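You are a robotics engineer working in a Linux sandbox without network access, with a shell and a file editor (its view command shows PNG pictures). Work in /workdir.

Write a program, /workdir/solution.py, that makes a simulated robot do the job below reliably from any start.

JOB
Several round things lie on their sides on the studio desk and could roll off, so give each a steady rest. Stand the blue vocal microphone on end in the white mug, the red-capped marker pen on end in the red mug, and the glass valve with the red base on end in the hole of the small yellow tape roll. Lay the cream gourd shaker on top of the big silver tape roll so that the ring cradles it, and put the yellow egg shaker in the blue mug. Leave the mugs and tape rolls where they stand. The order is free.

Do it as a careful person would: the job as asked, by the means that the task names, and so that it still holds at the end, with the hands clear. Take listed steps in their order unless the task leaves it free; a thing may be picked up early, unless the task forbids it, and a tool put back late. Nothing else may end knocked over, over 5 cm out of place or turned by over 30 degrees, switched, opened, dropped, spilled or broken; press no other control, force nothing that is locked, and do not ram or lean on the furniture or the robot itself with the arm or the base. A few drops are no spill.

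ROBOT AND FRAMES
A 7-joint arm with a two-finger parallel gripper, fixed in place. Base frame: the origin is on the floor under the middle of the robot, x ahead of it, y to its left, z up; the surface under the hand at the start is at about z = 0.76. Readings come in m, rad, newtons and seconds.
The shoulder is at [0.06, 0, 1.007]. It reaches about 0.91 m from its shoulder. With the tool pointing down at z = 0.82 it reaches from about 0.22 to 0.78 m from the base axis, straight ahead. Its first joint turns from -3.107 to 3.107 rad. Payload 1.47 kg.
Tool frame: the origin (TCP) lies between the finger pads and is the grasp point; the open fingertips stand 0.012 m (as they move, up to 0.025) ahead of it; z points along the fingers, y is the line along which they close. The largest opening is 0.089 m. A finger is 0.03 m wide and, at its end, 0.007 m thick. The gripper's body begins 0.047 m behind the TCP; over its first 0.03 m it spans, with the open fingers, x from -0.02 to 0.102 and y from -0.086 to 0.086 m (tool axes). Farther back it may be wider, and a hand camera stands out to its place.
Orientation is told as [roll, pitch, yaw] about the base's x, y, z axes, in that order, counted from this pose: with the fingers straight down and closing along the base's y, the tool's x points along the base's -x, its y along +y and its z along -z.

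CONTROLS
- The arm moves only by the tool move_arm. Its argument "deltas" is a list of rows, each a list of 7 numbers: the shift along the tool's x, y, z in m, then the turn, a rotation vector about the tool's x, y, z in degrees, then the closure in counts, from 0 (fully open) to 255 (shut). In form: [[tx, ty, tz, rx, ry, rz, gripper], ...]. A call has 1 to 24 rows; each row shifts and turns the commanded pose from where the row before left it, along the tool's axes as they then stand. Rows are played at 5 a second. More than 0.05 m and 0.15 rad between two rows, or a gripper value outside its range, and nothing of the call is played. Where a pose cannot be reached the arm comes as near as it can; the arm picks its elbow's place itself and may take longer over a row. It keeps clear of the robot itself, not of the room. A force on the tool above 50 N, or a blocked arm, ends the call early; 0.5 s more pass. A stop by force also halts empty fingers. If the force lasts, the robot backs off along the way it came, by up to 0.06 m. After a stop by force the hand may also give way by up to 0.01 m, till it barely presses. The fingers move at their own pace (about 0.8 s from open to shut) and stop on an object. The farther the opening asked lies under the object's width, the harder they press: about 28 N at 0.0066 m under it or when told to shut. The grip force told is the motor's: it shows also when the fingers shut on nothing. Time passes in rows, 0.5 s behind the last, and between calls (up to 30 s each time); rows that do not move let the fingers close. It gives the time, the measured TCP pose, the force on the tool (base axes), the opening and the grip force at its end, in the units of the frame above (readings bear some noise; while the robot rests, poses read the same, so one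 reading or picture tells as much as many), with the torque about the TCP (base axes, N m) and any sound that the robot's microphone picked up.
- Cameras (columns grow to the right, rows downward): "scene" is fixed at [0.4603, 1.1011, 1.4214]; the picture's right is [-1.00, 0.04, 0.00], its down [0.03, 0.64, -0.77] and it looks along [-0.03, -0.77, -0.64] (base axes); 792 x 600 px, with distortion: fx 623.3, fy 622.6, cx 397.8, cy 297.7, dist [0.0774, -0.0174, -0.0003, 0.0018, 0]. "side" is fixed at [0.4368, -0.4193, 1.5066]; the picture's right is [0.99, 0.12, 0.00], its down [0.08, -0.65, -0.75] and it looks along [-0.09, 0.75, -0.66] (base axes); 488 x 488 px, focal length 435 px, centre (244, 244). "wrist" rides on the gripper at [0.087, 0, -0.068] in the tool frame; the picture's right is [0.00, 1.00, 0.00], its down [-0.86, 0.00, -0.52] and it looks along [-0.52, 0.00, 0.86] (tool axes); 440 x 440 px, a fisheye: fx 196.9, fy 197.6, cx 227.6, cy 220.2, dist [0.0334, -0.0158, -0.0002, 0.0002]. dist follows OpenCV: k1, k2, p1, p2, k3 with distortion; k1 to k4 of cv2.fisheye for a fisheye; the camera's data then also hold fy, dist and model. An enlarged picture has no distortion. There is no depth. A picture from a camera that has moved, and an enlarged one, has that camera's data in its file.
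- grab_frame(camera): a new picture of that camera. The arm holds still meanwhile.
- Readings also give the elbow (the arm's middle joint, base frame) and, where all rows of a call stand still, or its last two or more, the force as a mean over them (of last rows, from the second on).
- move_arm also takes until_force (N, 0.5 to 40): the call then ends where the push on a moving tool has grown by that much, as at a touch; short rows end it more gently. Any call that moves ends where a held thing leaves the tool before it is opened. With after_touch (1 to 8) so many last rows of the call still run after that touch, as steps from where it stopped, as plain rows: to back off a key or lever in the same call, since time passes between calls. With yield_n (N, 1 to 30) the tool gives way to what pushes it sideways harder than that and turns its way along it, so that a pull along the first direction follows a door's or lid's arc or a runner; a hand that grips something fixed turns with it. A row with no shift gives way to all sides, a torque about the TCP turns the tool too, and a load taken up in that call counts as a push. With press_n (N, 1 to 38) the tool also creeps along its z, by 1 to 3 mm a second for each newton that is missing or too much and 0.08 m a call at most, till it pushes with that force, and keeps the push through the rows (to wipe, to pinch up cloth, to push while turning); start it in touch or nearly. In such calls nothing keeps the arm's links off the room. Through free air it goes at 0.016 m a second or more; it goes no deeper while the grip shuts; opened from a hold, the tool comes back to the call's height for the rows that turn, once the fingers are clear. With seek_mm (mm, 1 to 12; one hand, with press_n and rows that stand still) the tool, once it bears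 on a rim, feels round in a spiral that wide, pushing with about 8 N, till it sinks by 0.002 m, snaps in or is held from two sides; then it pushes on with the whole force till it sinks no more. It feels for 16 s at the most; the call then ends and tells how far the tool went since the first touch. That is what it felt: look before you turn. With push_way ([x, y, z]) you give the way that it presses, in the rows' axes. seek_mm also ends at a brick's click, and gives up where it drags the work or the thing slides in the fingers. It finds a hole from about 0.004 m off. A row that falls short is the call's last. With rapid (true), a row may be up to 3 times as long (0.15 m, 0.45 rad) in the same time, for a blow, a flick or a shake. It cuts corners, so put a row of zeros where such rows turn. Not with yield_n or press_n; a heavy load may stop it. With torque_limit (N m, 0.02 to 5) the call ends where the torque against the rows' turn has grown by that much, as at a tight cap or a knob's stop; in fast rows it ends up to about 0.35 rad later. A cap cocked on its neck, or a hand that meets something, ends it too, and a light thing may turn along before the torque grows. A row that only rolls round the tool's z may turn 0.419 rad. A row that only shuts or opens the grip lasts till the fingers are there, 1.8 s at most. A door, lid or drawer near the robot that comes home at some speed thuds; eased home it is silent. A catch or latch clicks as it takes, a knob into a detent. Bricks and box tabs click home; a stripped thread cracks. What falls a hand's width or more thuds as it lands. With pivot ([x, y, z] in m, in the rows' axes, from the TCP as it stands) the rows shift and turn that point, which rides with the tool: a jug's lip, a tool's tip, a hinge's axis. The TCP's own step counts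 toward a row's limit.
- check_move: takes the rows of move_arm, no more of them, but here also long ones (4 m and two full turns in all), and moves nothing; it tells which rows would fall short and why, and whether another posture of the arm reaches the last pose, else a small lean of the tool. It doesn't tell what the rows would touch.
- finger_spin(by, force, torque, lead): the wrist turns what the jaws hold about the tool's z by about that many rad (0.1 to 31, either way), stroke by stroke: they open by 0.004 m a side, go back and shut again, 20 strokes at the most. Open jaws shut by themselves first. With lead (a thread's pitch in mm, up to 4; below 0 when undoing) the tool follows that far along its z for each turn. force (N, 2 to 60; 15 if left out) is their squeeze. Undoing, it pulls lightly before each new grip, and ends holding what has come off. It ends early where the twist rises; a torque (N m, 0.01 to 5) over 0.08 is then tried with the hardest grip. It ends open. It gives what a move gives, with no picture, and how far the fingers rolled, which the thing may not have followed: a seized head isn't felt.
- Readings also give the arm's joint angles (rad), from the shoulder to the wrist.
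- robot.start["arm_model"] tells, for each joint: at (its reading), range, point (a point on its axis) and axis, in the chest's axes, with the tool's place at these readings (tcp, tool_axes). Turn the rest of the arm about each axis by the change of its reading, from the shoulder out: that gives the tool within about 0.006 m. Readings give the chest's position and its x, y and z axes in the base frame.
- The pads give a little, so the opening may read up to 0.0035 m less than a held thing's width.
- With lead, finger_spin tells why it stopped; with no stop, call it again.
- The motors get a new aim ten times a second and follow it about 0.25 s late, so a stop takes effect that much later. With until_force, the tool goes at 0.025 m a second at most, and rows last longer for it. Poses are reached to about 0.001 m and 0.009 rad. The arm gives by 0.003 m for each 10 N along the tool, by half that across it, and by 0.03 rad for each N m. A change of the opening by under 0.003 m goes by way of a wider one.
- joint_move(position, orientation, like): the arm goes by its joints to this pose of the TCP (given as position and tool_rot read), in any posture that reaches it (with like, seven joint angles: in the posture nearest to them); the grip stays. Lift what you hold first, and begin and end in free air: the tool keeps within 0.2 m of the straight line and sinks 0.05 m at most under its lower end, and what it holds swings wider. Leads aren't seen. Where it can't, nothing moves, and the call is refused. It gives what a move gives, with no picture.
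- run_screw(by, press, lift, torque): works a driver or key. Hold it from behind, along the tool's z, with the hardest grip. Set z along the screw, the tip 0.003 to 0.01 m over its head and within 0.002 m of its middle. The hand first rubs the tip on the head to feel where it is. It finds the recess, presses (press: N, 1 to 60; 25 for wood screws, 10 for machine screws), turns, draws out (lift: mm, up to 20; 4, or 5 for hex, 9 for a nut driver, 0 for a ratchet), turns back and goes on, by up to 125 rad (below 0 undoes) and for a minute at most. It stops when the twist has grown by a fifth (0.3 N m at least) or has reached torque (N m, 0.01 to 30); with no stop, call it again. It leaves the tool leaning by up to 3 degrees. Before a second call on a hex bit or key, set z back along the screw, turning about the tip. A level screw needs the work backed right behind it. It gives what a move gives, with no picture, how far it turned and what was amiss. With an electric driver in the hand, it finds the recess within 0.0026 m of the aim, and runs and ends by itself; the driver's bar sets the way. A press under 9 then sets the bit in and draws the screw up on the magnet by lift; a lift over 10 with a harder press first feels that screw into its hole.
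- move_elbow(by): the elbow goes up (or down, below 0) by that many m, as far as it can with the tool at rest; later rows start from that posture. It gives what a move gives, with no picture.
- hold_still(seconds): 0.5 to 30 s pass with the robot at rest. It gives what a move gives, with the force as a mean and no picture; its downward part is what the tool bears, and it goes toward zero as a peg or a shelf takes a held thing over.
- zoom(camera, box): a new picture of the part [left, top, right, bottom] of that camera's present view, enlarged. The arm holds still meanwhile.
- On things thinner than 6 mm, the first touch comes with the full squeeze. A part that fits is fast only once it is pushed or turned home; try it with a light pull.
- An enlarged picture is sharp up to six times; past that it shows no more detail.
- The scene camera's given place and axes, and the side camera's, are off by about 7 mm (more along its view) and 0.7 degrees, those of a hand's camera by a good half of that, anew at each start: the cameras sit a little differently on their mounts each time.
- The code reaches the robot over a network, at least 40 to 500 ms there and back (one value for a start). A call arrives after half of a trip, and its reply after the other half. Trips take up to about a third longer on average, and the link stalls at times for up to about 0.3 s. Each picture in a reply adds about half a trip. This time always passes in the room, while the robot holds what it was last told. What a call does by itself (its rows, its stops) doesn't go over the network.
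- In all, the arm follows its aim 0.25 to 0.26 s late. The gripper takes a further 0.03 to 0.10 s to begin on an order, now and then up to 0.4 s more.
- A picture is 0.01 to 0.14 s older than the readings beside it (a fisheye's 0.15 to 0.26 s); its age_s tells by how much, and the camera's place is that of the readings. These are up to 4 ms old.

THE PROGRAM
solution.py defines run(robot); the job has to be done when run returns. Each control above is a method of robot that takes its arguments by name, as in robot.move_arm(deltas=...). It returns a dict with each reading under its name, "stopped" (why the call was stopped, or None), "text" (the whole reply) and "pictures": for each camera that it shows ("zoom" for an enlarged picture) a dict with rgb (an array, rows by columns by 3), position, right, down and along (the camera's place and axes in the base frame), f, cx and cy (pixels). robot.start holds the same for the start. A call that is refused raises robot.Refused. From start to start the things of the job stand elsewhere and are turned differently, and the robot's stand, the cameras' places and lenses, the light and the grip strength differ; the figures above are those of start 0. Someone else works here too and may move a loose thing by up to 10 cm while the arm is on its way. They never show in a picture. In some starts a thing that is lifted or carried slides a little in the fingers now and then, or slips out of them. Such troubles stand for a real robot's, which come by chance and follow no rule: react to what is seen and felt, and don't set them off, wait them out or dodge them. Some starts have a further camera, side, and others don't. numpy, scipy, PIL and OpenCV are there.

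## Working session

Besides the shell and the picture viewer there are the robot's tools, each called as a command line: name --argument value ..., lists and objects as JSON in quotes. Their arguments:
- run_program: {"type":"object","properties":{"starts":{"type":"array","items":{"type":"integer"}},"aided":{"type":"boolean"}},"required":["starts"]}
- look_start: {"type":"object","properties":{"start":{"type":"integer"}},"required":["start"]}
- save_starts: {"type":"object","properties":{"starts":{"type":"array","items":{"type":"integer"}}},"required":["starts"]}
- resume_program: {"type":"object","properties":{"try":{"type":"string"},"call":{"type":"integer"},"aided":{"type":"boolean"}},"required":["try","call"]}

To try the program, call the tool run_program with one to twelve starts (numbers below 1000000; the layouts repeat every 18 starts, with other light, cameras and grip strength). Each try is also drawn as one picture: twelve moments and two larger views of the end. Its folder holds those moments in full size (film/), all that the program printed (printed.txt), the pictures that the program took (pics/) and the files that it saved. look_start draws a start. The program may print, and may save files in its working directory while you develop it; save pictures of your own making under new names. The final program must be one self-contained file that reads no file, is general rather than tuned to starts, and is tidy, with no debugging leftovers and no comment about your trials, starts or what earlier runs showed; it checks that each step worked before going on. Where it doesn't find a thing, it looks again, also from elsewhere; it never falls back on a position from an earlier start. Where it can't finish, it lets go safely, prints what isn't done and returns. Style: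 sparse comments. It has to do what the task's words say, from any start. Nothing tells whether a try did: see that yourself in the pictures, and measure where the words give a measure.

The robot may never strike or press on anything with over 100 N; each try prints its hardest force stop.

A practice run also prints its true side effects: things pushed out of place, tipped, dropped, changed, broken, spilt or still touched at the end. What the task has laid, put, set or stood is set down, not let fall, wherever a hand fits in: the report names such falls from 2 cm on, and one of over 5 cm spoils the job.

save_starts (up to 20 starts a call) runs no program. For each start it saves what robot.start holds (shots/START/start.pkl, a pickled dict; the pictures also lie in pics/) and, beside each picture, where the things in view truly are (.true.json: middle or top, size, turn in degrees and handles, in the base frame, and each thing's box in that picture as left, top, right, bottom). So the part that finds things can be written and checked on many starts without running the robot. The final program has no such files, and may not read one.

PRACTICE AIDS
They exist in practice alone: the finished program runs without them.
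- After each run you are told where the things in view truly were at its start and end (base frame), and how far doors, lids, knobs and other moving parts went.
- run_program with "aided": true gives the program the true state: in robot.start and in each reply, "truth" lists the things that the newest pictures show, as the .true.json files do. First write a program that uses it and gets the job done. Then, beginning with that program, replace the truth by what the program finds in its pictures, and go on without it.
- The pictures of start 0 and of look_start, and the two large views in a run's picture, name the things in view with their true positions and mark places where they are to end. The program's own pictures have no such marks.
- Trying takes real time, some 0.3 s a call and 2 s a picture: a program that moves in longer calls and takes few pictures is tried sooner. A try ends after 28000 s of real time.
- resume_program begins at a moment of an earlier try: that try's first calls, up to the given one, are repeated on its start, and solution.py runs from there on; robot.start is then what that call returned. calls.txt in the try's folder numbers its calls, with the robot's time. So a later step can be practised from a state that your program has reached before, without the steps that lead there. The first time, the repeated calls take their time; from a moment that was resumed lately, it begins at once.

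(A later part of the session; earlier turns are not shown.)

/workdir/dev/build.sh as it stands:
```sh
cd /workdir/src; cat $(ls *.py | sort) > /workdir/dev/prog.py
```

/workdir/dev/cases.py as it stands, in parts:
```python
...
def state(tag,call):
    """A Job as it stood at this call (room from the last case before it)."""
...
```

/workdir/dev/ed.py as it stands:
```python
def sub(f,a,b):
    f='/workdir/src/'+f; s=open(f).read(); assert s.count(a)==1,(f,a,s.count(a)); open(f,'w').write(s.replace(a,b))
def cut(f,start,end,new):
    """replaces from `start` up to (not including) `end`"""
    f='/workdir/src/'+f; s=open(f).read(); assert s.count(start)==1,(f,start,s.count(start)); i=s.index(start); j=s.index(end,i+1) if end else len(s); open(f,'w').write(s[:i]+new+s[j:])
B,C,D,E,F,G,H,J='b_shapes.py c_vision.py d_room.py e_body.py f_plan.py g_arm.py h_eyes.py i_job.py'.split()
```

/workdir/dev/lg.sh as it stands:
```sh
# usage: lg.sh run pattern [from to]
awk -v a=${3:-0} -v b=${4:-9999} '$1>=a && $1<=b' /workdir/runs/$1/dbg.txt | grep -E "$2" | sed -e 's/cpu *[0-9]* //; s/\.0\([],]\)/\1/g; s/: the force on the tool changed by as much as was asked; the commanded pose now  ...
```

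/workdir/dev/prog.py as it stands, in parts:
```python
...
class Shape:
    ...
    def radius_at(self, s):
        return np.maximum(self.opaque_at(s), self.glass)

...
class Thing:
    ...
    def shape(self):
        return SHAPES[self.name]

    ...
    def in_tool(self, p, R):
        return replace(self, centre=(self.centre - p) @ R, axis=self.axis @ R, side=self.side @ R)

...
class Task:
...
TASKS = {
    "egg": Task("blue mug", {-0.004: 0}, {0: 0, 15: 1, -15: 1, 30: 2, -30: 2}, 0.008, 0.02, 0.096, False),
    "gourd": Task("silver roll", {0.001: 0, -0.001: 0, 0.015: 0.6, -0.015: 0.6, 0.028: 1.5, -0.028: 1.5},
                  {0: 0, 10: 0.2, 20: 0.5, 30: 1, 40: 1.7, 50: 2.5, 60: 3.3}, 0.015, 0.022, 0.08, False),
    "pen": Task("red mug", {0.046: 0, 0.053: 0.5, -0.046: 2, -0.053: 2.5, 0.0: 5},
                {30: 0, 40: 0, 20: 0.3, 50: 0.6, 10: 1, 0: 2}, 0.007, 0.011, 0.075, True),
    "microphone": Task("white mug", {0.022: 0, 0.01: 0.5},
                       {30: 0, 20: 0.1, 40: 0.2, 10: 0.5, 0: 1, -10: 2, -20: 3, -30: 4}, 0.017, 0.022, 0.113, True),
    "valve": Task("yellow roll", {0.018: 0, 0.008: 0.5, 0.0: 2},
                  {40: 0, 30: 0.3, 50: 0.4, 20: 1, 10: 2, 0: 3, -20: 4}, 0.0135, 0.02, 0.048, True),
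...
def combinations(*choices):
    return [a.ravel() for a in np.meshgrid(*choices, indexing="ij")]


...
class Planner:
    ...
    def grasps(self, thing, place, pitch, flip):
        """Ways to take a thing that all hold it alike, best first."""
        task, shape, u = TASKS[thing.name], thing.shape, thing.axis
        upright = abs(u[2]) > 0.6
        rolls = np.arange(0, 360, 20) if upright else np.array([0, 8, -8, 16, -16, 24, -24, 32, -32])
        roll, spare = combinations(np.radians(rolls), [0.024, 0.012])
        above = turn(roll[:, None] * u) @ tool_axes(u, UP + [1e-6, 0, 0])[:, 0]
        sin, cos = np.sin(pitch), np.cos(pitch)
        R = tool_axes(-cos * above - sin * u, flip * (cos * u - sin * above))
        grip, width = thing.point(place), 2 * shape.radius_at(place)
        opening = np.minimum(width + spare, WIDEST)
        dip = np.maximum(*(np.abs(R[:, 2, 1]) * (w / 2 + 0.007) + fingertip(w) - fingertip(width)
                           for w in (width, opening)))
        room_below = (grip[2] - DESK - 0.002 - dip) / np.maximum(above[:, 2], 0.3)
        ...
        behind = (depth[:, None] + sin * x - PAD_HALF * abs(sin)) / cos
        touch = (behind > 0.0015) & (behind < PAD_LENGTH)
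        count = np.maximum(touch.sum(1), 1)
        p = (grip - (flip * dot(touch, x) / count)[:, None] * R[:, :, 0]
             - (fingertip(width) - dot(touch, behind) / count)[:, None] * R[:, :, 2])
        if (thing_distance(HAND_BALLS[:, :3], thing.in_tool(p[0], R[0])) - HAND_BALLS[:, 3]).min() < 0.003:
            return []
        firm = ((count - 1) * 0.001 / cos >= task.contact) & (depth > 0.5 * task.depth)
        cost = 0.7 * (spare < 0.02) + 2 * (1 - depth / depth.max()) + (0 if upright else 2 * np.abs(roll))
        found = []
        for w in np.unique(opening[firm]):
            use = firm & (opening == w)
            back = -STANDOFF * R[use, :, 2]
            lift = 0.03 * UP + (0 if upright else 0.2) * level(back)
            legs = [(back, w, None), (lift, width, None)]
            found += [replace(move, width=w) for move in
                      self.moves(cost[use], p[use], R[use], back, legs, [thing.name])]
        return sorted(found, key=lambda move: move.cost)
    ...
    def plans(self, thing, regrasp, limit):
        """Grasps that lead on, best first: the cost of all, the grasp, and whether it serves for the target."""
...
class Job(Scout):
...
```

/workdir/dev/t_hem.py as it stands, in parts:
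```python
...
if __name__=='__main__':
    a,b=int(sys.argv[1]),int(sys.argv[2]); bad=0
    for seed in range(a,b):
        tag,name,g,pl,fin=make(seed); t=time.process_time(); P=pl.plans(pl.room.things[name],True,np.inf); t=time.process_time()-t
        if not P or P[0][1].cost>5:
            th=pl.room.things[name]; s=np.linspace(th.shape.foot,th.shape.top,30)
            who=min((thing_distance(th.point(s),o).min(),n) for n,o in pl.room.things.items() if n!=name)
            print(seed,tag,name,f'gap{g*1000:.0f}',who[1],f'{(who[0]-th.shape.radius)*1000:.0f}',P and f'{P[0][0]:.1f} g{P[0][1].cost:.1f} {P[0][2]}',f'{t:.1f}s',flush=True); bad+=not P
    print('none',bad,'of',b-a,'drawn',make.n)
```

```bash
cd /workdir; export OPENBLAS_NUM_THREADS=1; sed -i "s/f'{t:.1f}s',flush=True)/f'{t:.1f}s',f'reach{norm(level(th.centre)-SHOULDER):.2f}',flush=True)/" dev/t_hem.py; (timeout 550 python dev/t_hem.py 60 560 > v/h1.txt &  timeout 550 python dev/t_hem.py 560 1060 > v/h2.txt; wait); cat v/h1.txt v/h2.txt | sort -k3,3 -k2,2
```

```text
128 021_start100 egg gap8 red mug 8 [] 0.4s reach0.45
669 021_start86 egg gap8 blue mug 3 10.7 g8.3 True 0.8s reach0.73
656 020_start57 gourd gap11 white mug 3 12.1 g8.8 True 2.1s reach0.79
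685 020_start59 gourd gap24 white mug 114 [] 0.9s reach0.85
816 021_start75 gourd gap13 white mug -6 9.0 g7.2 True 2.6s reach0.70
113 021_start78 gourd gap28 white mug 136 13.2 g6.4 True 2.2s reach0.76
700 021_start78 gourd gap23 white mug 142 [] 1.5s reach0.78
687 021_start83 gourd gap26 white mug 200 11.9 g7.2 True 2.1s reach0.79
177 021_start85 gourd gap20 white mug 267 12.1 g5.4 True 1.5s reach0.84
263 021_start85 gourd gap24 silver roll 232 14.5 g7.8 True 1.9s reach0.72
626 021_start85 gourd gap22 white mug 275 12.7 g5.9 True 1.6s reach0.86
796 021_start94 gourd gap8 silver roll 8 8.6 g6.4 True 2.6s reach0.65
632 020_start64 microphone gap16 white mug -7 [] 0.5s reach0.84
809 020_start64 microphone gap17 blue mug 4 [] 0.5s reach0.85
110 021_start100 microphone gap18 blue mug 4 [] 0.5s reach0.86
176 021_start100 microphone gap18 white mug 60 [] 0.5s reach0.88
246 021_start100 microphone gap29 white mug 35 [] 0.5s reach0.88
72 021_start100 microphone gap25 white mug 52 [] 0.5s reach0.88
810 021_start100 microphone gap22 white mug 54 [] 0.5s reach0.86
818 021_start100 microphone gap15 white mug -8 [] 0.5s reach0.84
93 021_start100 microphone gap23 white mug 24 [] 0.5s reach0.88
261 021_start84 microphone gap14 valve 6 7.8 g7.1 True 2.1s reach0.61
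793 020_start54 pen gap15 blue mug 14 [] 0.7s reach0.77
228 020_start58 pen gap9 blue mug 9 19.8 g8.4 False 1.9s reach0.37
169 021_start86 pen gap8 valve 5 11.7 g8.2 True 1.9s reach0.58
277 021_start86 pen gap18 microphone 17 13.4 g8.8 True 1.5s reach0.70
250 021_start100 valve gap15 yellow roll 15 7.5 g5.6 True 2.1s reach0.56
813 021_start77 valve gap22 red mug 51 6.6 g6.1 True 1.9s reach0.43
285 021_start79 valve gap22 red mug 22 8.3 g7.3 True 1.5s reach0.43
75 021_start79 valve gap12 silver roll 11 [] 1.2s reach0.47
```

```bash
cd /workdir; export OPENBLAS_NUM_THREADS=1; cp -r src v/src_c5; python - <<'E'
import sys; sys.path.insert(0,'dev')
from ed import *
sub(F,'''    "pen": Task("red mug", {0.046: 0, 0.053: 0.5, -0.046: 2, -0.053: 2.5, 0.0: 5},''','''    "pen": Task("red mug", {0.046: 0, 0.053: 0.5, -0.046: 2, -0.053: 2.5, 0.001: 5, -0.001: 5},''')
sub(F,'''    "microphone": Task("white mug", {0.022: 0, 0.01: 0.5},
                       {30: 0, 20: 0.1, 40: 0.2, 10: 0.5, 0: 1, -10: 2, -20: 3, -30: 4}, 0.017, 0.022, 0.113, True),
    "valve": Task("yellow roll", {0.018: 0, 0.008: 0.5, 0.0: 2},''','''    "microphone": Task("white mug", {0.022: 0, 0.01: 0.5, -0.001: 5, -0.02: 9},
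                       {30: 0, 20: 0.1, 40: 0.2, 10: 0.5, 0: 1, -10: 2, -20: 3, -30: 4, 50: 2, 60: 4},
                       0.017, 0.022, 0.113, True),
    "valve": Task("yellow roll", {0.018: 0, 0.008: 0.5, 0.0: 2, -0.012: 3, -0.024: 3.5},''')
sub(F,'''combinations(np.radians(rolls), [0.024, 0.012])''','''combinations(np.radians(rolls), [0.024, 0.012, 0.007])''')
sub(F,'''        cost = 0.7 * (spare < 0.02) + 2 * (1 - depth / depth.max()) + (0 if upright else 2 * np.abs(roll))
''','''        cost = (np.interp(spare, [0.007, 0.012, 0.024], [3, 0.7, 0]) + 2 * (1 - depth / depth.max())
                + (0 if upright else 2 * np.abs(roll)))
''')
E
sh dev/build.sh; sed -i 's/a,b=int(sys.argv\[1\]),int(sys.argv\[2\]); bad=0/a,b=int(sys.argv[1]),int(sys.argv[2]); bad=0; lst=len(sys.argv)>3/; s/for seed in range(a,b):/for seed in (map(int,sys.argv[1:]) if lst else range(a,b)):/; s/if not P or P\[0\]\[1\].cost>5:/if lst or not P or P[0][1].cost>5:/' dev/t_hem.py
python - <<'E'
s=open('/workdir/dev/t_hem.py').read()
s=s.replace("{P[0][2]}',","{P[0][2]} s{-h.centre@h.axis*1000:.0f} p{np.degrees(np.arcsin(-h.axis[2])):.0f} w{P[0][1].width*1000:.0f}',").replace("            who=min","            h=P and th.in_tool(P[0][1].p,P[0][1].R)\n            who=min")
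open('/workdir/dev/t_hem.py','w').write(s)
E
S=$(cat v/h1.txt v/h2.txt | sort -k3,3 -k2,2 | grep -v none | cut -d' ' -f1); echo $S > v/seeds.txt; python dev/t_hem.py $S; python - <<'E'
import sys; sys.path.insert(0,'/workdir/dev')
from cases import *
job,L=state('021_start79',147); th=job.room.things['valve']
for c,g,f in job.planner.plans(th,True,np.inf)[:5]:
    h=th.in_tool(g.p,g.R); print(f'{c:.1f} g{g.cost:.1f} {f} s{-h.centre@h.axis*1000:.0f} p{np.degrees(np.arcsin(-h.axis[2])):.0f} w{g.width*1000:.0f}')
E
```

```text
128 021_start100 egg gap8 red mug 8 15.9 g12.6 True s-4 p0 w51 1.4s reach0.45
669 021_start86 egg gap8 blue mug 3 10.7 g8.3 True s-4 p-0 w56 1.1s reach0.73
656 020_start57 gourd gap11 white mug 3 11.7 g8.4 True s2 p30 w76 2.9s reach0.79
685 020_start59 gourd gap24 white mug 114 [] 1.6s reach0.85
816 021_start75 gourd gap13 white mug -6 9.0 g7.2 True s16 p20 w89 3.8s reach0.70
113 021_start78 gourd gap28 white mug 136 13.2 g6.4 True s-29 p-50 w89 3.0s reach0.76
700 021_start78 gourd gap23 white mug 142 [] 2.2s reach0.78
687 021_start83 gourd gap26 white mug 200 11.9 g7.2 True s-31 p-20 w89 2.6s reach0.79
177 021_start85 gourd gap20 white mug 267 12.1 g5.4 True s-29 p-50 w89 2.1s reach0.84
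263 021_start85 gourd gap24 silver roll 232 14.5 g7.8 True s-29 p-50 w78 2.7s reach0.72
626 021_start85 gourd gap22 white mug 275 12.7 g5.9 True s-29 p-50 w89 2.1s reach0.86
796 021_start94 gourd gap8 silver roll 8 8.6 g6.4 True s-29 p-10 w78 3.7s reach0.65
632 020_start64 microphone gap16 white mug -7 [] 1.5s reach0.84
809 020_start64 microphone gap17 blue mug 4 [] 1.5s reach0.85
110 021_start100 microphone gap18 blue mug 4 [] 1.5s reach0.86
176 021_start100 microphone gap18 white mug 60 [] 1.5s reach0.88
246 021_start100 microphone gap29 white mug 35 [] 1.5s reach0.88
72 021_start100 microphone gap25 white mug 52 [] 1.5s reach0.88
810 021_start100 microphone gap22 white mug 54 [] 1.6s reach0.86
818 021_start100 microphone gap15 white mug -8 15.5 g4.5 True s-3 p-20 w44 1.7s reach0.84
93 021_start100 microphone gap23 white mug 24 [] 1.5s reach0.88
261 021_start84 microphone gap14 valve 6 7.8 g7.1 True s27 p40 w44 3.9s reach0.61
793 020_start54 pen gap15 blue mug 14 [] 1.2s reach0.77
228 020_start58 pen gap9 blue mug 9 16.4 g11.8 True s-43 p-10 w24 3.2s reach0.37
169 021_start86 pen gap8 valve 5 11.2 g7.8 True s43 p10 w25 3.1s reach0.58
277 021_start86 pen gap18 microphone 17 11.5 g0.4 False s-1 p-20 w41 4.4s reach0.70
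250 021_start100 valve gap15 yellow roll 15 7.5 g5.6 True s22 p30 w43 5.2s reach0.56
813 021_start77 valve gap22 red mug 51 6.6 g6.1 True s23 p40 w43 4.4s reach0.43
285 021_start79 valve gap22 red mug 22 8.3 g7.3 True s24 p50 w43 4.9s reach0.43
75 021_start79 valve gap12 silver roll 11 15.9 g6.4 False s-28 p-10 w43 5.0s reach0.47
none 11 of 541 drawn 139
13.5 g4.9 False s-28 p-20 w43
13.7 g5.1 False s-29 p-20 w43
13.8 g5.5 False s-28 p-30 w43
13.9 g5.6 False s-29 p-30 w43
14.1 g5.5 False s-29 p-20 w38
```

```bash
cd /workdir; cat dev/use_harness.sh; sh dev/use_harness.sh; cat solution.py
```

```text
sh /workdir/dev/build.sh
cat > /workdir/solution.py <<EOF
import os,sys,shutil; os.environ['OPENBLAS_NUM_THREADS']='1'; sys.path.insert(0,'/workdir/dev')
import prog,harness
def run(robot):
    shutil.copy('/workdir/dev/prog.py','prog_used.py'); harness.run(robot,prog,noside=${1:-False})
EOF
import os,sys,shutil; os.environ['OPENBLAS_NUM_THREADS']='1'; sys.path.insert(0,'/workdir/dev')
import prog,harness
def run(robot):
    shutil.copy('/workdir/dev/prog.py','prog_used.py'); harness.run(robot,prog,noside=False)
```

```bash
cd /workdir; cat > solution.py <<'E'
import os,sys,shutil; os.environ['OPENBLAS_NUM_THREADS']='1'; sys.path.insert(0,'/workdir/dev')
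import prog,harness
from dataclasses import replace
def run(robot):
    normal=dict(prog.TASKS); first=set(prog.TASKS)
    for n,g in dict(valve={-0.024:0},pen={-0.001:0},microphone={-0.02:0}).items(): prog.TASKS[n]=replace(normal[n],grips=g)
    gr=prog.Planner.grasps
    def grasps(s,thing,place,*a):
        out=gr(s,thing,place,*a)
        return [m for m in out if m.width<2*thing.shape.radius_at(place)+0.008] if thing.name in first else out
    prog.Planner.grasps=grasps; prog.HEMMED_IN_COST=99
    lu=prog.Job.line_up
    def line_up(s,name,*a):
        try: return lu(s,name,*a)
        finally: first.discard(name); prog.TASKS[name]=normal[name]
    prog.Job.line_up=line_up
    shutil.copy('/workdir/dev/prog.py','prog_used.py'); harness.run(robot,prog,noside=False)
E
```

```text
(no output)
```

run_program --starts '[79,100,64,86]' --aided true

```text
start 79: the program ran to its end; ended at 340 s after 259 calls; force stops 0; side effects: none; picture: runs/022_start79/film.png
truly, at the start (base frame, m): gourd shaker middle [0.88, 0.125, 0.795], turned -47.0 degrees; duct tape middle [0.451, 0.18, 0.784], turned 142.0 degrees; egg shaker middle [0.321, 0.443, 0.781], turned -153.0 degrees; mug middle [0.554, 0.61, 0.807], turned -53.0 degrees; marker pen middle [0.438, 0.451, 0.769], turned 51.0 degrees; mug middle [0.317, 0.246, 0.807], turned -135.0 degrees; vocal microphone middle [0.605, 0.478, 0.784], turned -45.0 degrees; mug middle [0.766, 0.359, 0.807], turned -45.0 degrees; amplifier valve middle [0.42, 0.326, 0.775], turned -70.0 degrees; insulating tape middle [0.56, 0.291, 0.769], turned -149.0 degrees
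truly, at the end (base frame, m): gourd shaker middle [0.45, 0.176, 0.842], turned -94.0 degrees; duct tape middle [0.451, 0.18, 0.784], turned 142.0 degrees; egg shaker middle [0.547, 0.626, 0.788], turned 125.0 degrees; mug middle [0.553, 0.61, 0.807], turned -52.0 degrees; marker pen middle [0.329, 0.258, 0.834], turned 109.0 degrees; mug middle [0.317, 0.246, 0.807], turned -135.0 degrees; vocal microphone middle [0.75, 0.374, 0.872], turned 66.0 degrees; mug middle [0.766, 0.359, 0.807], turned -45.0 degrees; amplifier valve middle [0.561, 0.291, 0.807], turned 45.0 degrees; insulating tape middle [0.56, 0.291, 0.769], turned -149.0 degrees
truly, parts that move: desk writing board slides from 0 (shut) to 320 (open) mm: 0 at the start, 0 to 0 on the way, 0 at the end; transport remote save button slides from 0 (shut) to 4 (open) mm: -0 at the start, -0 to -0 on the way, -0 at the end; right gooseneck lamp switch turns from 0 (shut) to 38 (open) degrees: 38 at the start, 38 to 38 on the way, 38 at the end; transport remote record button slides from 0 (shut) to 4 (open) mm: -0 at the start, -0 to -0 on the way, -0 at the end; transport remote tempo knob turns from 0 (shut) to 270 (open) degrees: 180 at the start, 180 to 180 on the way, 180 at the end; transport remote play button slides from 0 (shut) to 4 (open) mm: -0 at the start, -0 to -0 on the way, -0 at the end; keyboard c six key turns from 0 (shut) to 2 (open) degrees: -0 at the start, -0 to -0 on the way, -0 at the end; keyboard b five key turns from 0 (shut) to 2 (open) degrees: -0 at the start, -0 to -0 on the way, -0 at the end
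All five things are at rest.
wall 328s cpu 54s calls 259 rss 217MB

start 100: the program ran to its end; ended at 379 s after 266 calls; force stops 0; side effects: none; picture: runs/022_start100/film.png
truly, at the start (base frame, m): gourd shaker middle [0.634, 0.025, 0.795], turned -159.0 degrees; duct tape middle [0.45, 0.126, 0.784], turned -28.0 degrees; egg shaker middle [0.234, 0.473, 0.781], turned -135.0 degrees; mug middle [0.509, 0.694, 0.807], turned 156.0 degrees; marker pen middle [0.356, 0.557, 0.769], turned -108.0 degrees; mug middle [0.253, 0.324, 0.807], turned -68.0 degrees; vocal microphone middle [0.653, 0.547, 0.784], turned -154.0 degrees; mug middle [0.74, 0.363, 0.807], turned 167.0 degrees; amplifier valve middle [0.43, 0.4, 0.775], turned 6.0 degrees; insulating tape middle [0.556, 0.333, 0.769], turned -101.0 degrees
truly, at the end (base frame, m): gourd shaker middle [0.452, 0.13, 0.842], turned -120.0 degrees; duct tape middle [0.45, 0.126, 0.784], turned -28.0 degrees; egg shaker middle [0.525, 0.678, 0.793], turned 151.0 degrees; mug middle [0.508, 0.692, 0.807], turned 155.0 degrees; marker pen middle [0.245, 0.341, 0.834], turned 146.0 degrees; mug middle [0.253, 0.324, 0.807], turned -68.0 degrees; vocal microphone middle [0.754, 0.358, 0.872], turned 92.0 degrees; mug middle [0.74, 0.363, 0.807], turned 167.0 degrees; amplifier valve middle [0.558, 0.333, 0.807], turned 77.0 degrees; insulating tape middle [0.557, 0.333, 0.769], turned -101.0 degrees
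truly, parts that move: keyboard c six key turns from 0 (shut) to 2 (open) degrees: -0 at the start, -0 to -0 on the way, -0 at the end; transport remote save button slides from 0 (shut) to 4 (open) mm: -0 at the start, -0 to -0 on the way, -0 at the end; keyboard b five key turns from 0 (shut) to 2 (open) degrees: -0 at the start, -0 to -0 on the way, -0 at the end; transport remote record button slides from 0 (shut) to 4 (open) mm: -0 at the start, -0 to -0 on the way, -0 at the end; right gooseneck lamp switch turns from 0 (shut) to 38 (open) degrees: 38 at the start, 38 to 38 on the way, 38 at the end; transport remote play button slides from 0 (shut) to 4 (open) mm: -0 at the start, -0 to -0 on the way, -0 at the end; transport remote tempo knob turns from 0 (shut) to 270 (open) degrees: 180 at the start, 180 to 180 on the way, 180 at the end; transport remote stop button slides from 0 (shut) to 4 (open) mm: -0 at the start, -0 to -0 on the way, -0 at the end
REFUSED joint_move it found no way there; nothing moved
All five things are at rest.
wall 358s cpu 50s calls 266 rss 216MB

start 64: the program ran to its end; ended at 340 s after 274 calls; force stops 0; side effects: none; picture: runs/022_start64/film.png
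truly, at the start (base frame, m): gourd shaker middle [0.634, 0.025, 0.795], turned -158.0 degrees; duct tape middle [0.45, 0.126, 0.784], turned -28.0 degrees; egg shaker middle [0.234, 0.473, 0.781], turned -135.0 degrees; mug middle [0.509, 0.694, 0.807], turned 156.0 degrees; marker pen middle [0.356, 0.557, 0.769], turned -108.0 degrees; mug middle [0.253, 0.324, 0.807], turned -68.0 degrees; vocal microphone middle [0.653, 0.547, 0.784], turned -154.0 degrees; mug middle [0.74, 0.363, 0.807], turned 167.0 degrees; amplifier valve middle [0.43, 0.4, 0.775], turned 6.0 degrees; insulating tape middle [0.556, 0.333, 0.769], turned -101.0 degrees
truly, at the end (base frame, m): gourd shaker middle [0.451, 0.127, 0.842], turned -132.0 degrees; duct tape middle [0.45, 0.126, 0.784], turned -28.0 degrees; egg shaker middle [0.531, 0.68, 0.793], turned -162.0 degrees; mug middle [0.507, 0.694, 0.807], turned 154.0 degrees; marker pen middle [0.248, 0.341, 0.834], turned 148.0 degrees; mug middle [0.253, 0.324, 0.807], turned -68.0 degrees; vocal microphone middle [0.749, 0.358, 0.872], turned 91.0 degrees; mug middle [0.74, 0.363, 0.807], turned 167.0 degrees; amplifier valve middle [0.556, 0.333, 0.807], turned 50.0 degrees; insulating tape middle [0.556, 0.333, 0.769], turned -101.0 degrees
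truly, parts that move: keyboard c six key turns from 0 (shut) to 2 (open) degrees: -0 at the start, -0 to -0 on the way, -0 at the end; keyboard b five key turns from 0 (shut) to 2 (open) degrees: -0 at the start, -0 to -0 on the way, -0 at the end; transport remote save button slides from 0 (shut) to 4 (open) mm: -0 at the start, -0 to -0 on the way, -0 at the end; transport remote record button slides from 0 (shut) to 4 (open) mm: -0 at the start, -0 to -0 on the way, -0 at the end; transport remote tempo knob turns from 0 (shut) to 270 (open) degrees: 180 at the start, 180 to 180 on the way, 180 at the end; right gooseneck lamp switch turns from 0 (shut) to 38 (open) degrees: 38 at the start, 38 to 38 on the way, 38 at the end; transport remote play button slides from 0 (shut) to 4 (open) mm: -0 at the start, -0 to -0 on the way, -0 at the end; transport remote stop button slides from 0 (shut) to 4 (open) mm: -0 at the start, -0 to -0 on the way, -0 at the end
All five things are at rest.
wall 328s cpu 49s calls 274 rss 221MB

start 86: the program ran to its end; ended at 343 s after 261 calls; force stops 0; side effects: none; picture: runs/022_start86/film.png
truly, at the start (base frame, m): gourd shaker middle [0.607, 0.192, 0.795], turned 94.0 degrees; duct tape middle [0.45, 0.103, 0.784], turned -160.0 degrees; egg shaker middle [0.344, 0.568, 0.781], turned 5.0 degrees; mug middle [0.489, 0.682, 0.807], turned 20.0 degrees; marker pen middle [0.412, 0.52, 0.769], turned 58.0 degrees; mug middle [0.328, 0.298, 0.807], turned 122.0 degrees; vocal microphone middle [0.557, 0.529, 0.784], turned -58.0 degrees; mug middle [0.753, 0.383, 0.807], turned 118.0 degrees; amplifier valve middle [0.409, 0.388, 0.775], turned 130.0 degrees; insulating tape middle [0.554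, 0.337, 0.769], turned 26.0 degrees
truly, at the end (base frame, m): gourd shaker middle [0.451, 0.108, 0.841], turned 85.0 degrees; duct tape middle [0.45, 0.103, 0.784], turned -160.0 degrees; egg shaker middle [0.473, 0.678, 0.788], turned -18.0 degrees; mug middle [0.489, 0.682, 0.807], turned 20.0 degrees; marker pen middle [0.338, 0.282, 0.834], turned 172.0 degrees; mug middle [0.328, 0.298, 0.807], turned 122.0 degrees; vocal microphone middle [0.757, 0.368, 0.872], turned 70.0 degrees; mug middle [0.753, 0.383, 0.807], turned 118.0 degrees; amplifier valve middle [0.554, 0.337, 0.807], turned -178.0 degrees; insulating tape middle [0.554, 0.337, 0.769], turned 26.0 degrees
truly, parts that move: keyboard c six key turns from 0 (shut) to 2 (open) degrees: -0 at the start, -0 to -0 on the way, -0 at the end; keyboard b five key turns from 0 (shut) to 2 (open) degrees: -0 at the start, -0 to -0 on the way, -0 at the end; keyboard a five key turns from 0 (shut) to 2 (open) degrees: -0 at the start, -0 to -0 on the way, -0 at the end; keyboard a sharp five key turns from 0 (shut) to 2 (open) degrees: -0 at the start, -0 to -0 on the way, -0 at the end; transport remote save button slides from 0 (shut) to 4 (open) mm: -0 at the start, -0 to -0 on the way, -0 at the end; transport remote record button slides from 0 (shut) to 4 (open) mm: -0 at the start, -0 to -0 on the way, -0 at the end; transport remote tempo knob turns from 0 (shut) to 270 (open) degrees: 180 at the start, 180 to 180 on the way, 180 at the end; transport remote play button slides from 0 (shut) to 4 (open) mm: -0 at the start, -0 to -0 on the way, -0 at the end
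All five things are at rest.
wall 336s cpu 55s calls 261 rss 222MB
```

```bash
cd /workdir; for t in 79 100 64 86; do echo == $t; sh dev/lg.sh 022_start$t 'TROUBLE|BUG|False|no route|examine|sought|SAGGED|postponed|choose' | cut -c1-110; done
```

```text
== 79
 10   10.7s find silver roll n3 False None
 18   36.9s choose egg final cost3.0 tilt0 pitch0 s-4 w51 [1,0.3,0,2,-0,0.9,-1]
 49   75.1s choose gourd final cost6.4 tilt46 pitch40 s17 w76 [0.4,0.9,-0.2,1.3,-0.9,0.4,-1.1]
 80  112.9s choose pen LAY cost3.0 tilt10 pitch-10 s-5 w24 [0.9,0.4,0,2,0,0.6,-0]
108  151.8s choose pen final cost0.0 tilt30 pitch30 s55 w42 [0,0.2,-0,2.2,0.8,0.7,-1.9]
138  192.8s choose microphone LAY cost3.9 tilt7 pitch10 s-18 w39 [0.7,1,0,0.9,0,1.1,-0.1]
163  223.6s choose microphone final cost0.4 tilt29 pitch30 s29 w56 [1,0.1,0,2.3,-0.9,0.5,1.4]
193  265.3s choose valve LAY cost3.0 tilt30 pitch-30 s-29 w38 [0.6,0.8,0,1.1,0.1,1.7,0.3]
219  298.4s choose valve final cost1.6 tilt31 pitch30 s22 w55 [0.9,0.1,0,2.4,-1,0.5,-1.6]
== 100
 18   38.8s choose egg final cost3.0 tilt0 pitch-0 s-4 w51 [1.2,0.2,-0,2.1,-0,0.9,-1.1]
 49   86.1s choose gourd final cost3.3 tilt10 pitch-10 s-16 w76 [0,0.3,-0,2,0.1,0.7,-0.4]
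 77  120.5s choose pen LAY cost3.0 tilt10 pitch-10 s-5 w24 [1.1,0.9,-0,1,-0,1.4,-0.2]
101  152.6s choose pen final cost0.8 tilt10 pitch10 s50 w42 [1,0.1,0,2.3,-0,0.6,0]
138  200.6s choose microphone LAY cost5.5 tilt27 pitch-20 s-26 w39 [0.6,1,0,1,0.4,0.9,-1.7]
141  201.7s find valve n2 False 0.64 at [431,399] err[1,-1,0] yaw -84/-84 elev -0/tilt0 z[0.76,0.791]
163  242.5s choose microphone final cost0.6 tilt29 pitch30 s29 w56 [0.6,0.1,-0.1,2.4,0.7,0.8,-1.8]
194  285.4s choose valve LAY cost3.0 tilt30 pitch-30 s-29 w38 [1,0.9,-0,1,-0.3,1.7,-0.6]
223  323.1s choose valve final cost2.7 tilt40 pitch40 s23 w55 [0.8,0,-0,2.9,0,-0.5,-0]
== 64
 18   37.5s choose egg final cost3.0 tilt0 pitch0 s-4 w51 [1.2,0.2,0,2.1,-0,0.9,-1.1]
 52   84.4s choose gourd final cost3.3 tilt10 pitch-10 s-16 w76 [0,0.3,-0,2,0.1,0.7,-0.4]
 83  118.2s choose pen LAY cost3.0 tilt10 pitch-10 s-5 w24 [1.1,0.9,-0,1,-0,1.4,-0.1]
111  149.8s choose pen final cost0.8 tilt10 pitch10 s50 w42 [1,0.1,0,2.3,-0,0.6,0]
143  190.5s choose microphone LAY cost5.5 tilt27 pitch-20 s-26 w39 [0.6,1,0,1,0.4,0.9,-1.7]
168  225.1s choose microphone final cost0.6 tilt29 pitch30 s29 w56 [0.6,0.1,-0.1,2.4,0.7,0.8,1.4]
200  266.2s choose valve LAY cost3.0 tilt30 pitch-30 s-29 w38 [1,0.9,-0,1,-0.3,1.7,-0.6]
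227  298.3s choose valve final cost0.0 tilt40 pitch40 s23 w55 [0.6,0.2,-0,2.2,1.1,0.8,-2.1]
257  328.6s at_rest valve n3 True False 0.55 off[6,-6,47] err[7,-7,0] yaw -39/-40 elev 72/tilt90 z[0.76,0.855]
== 86
 10   12.7s find yellow roll n3 False None
 18   37.9s choose egg final cost3.0 tilt0 pitch-0 s-4 w51 [1.1,0.7,0,1.4,0,1.1,-0.6]
 46   75.9s choose gourd final cost3.1 tilt0 pitch0 s1 w76 [0.3,0.5,0,1.7,0,1,1.8]
 75  111.7s choose pen LAY cost3.0 tilt10 pitch-10 s-5 w24 [1,0.5,0,1.8,0,0.7,-0]
102  150.1s choose pen final cost0.4 tilt10 pitch10 s50 w42 [0.7,0.1,0,2.2,-0.2,0.7,1.3]
133  190.0s choose microphone LAY cost3.7 tilt11 pitch10 s-18 w39 [0.8,0.9,0,1,0.1,1.1,0.2]
159  222.4s choose microphone final cost0.4 tilt19 pitch20 s26 w56 [0.5,0.2,0,2.2,-0.5,0.7,1]
190  264.4s choose valve LAY cost4.3 tilt13 pitch-10 s-27 w38 [0.9,0.1,0,2.3,-0.3,0.6,0.5]
214  299.1s choose valve final cost1.6 tilt31 pitch30 s22 w55 [0.4,0.2,-0,2.2,0.8,0.9,-1.8]
252  335.8s at_rest valve n5 True False 0.51 off[-3,6,46] err[-3,7,-1] yaw 114/92 elev 71/tilt90 z[0.76,0.855]
```

```bash
cd /workdir; sh dev/use_harness.sh
```

```text
(no output)
```

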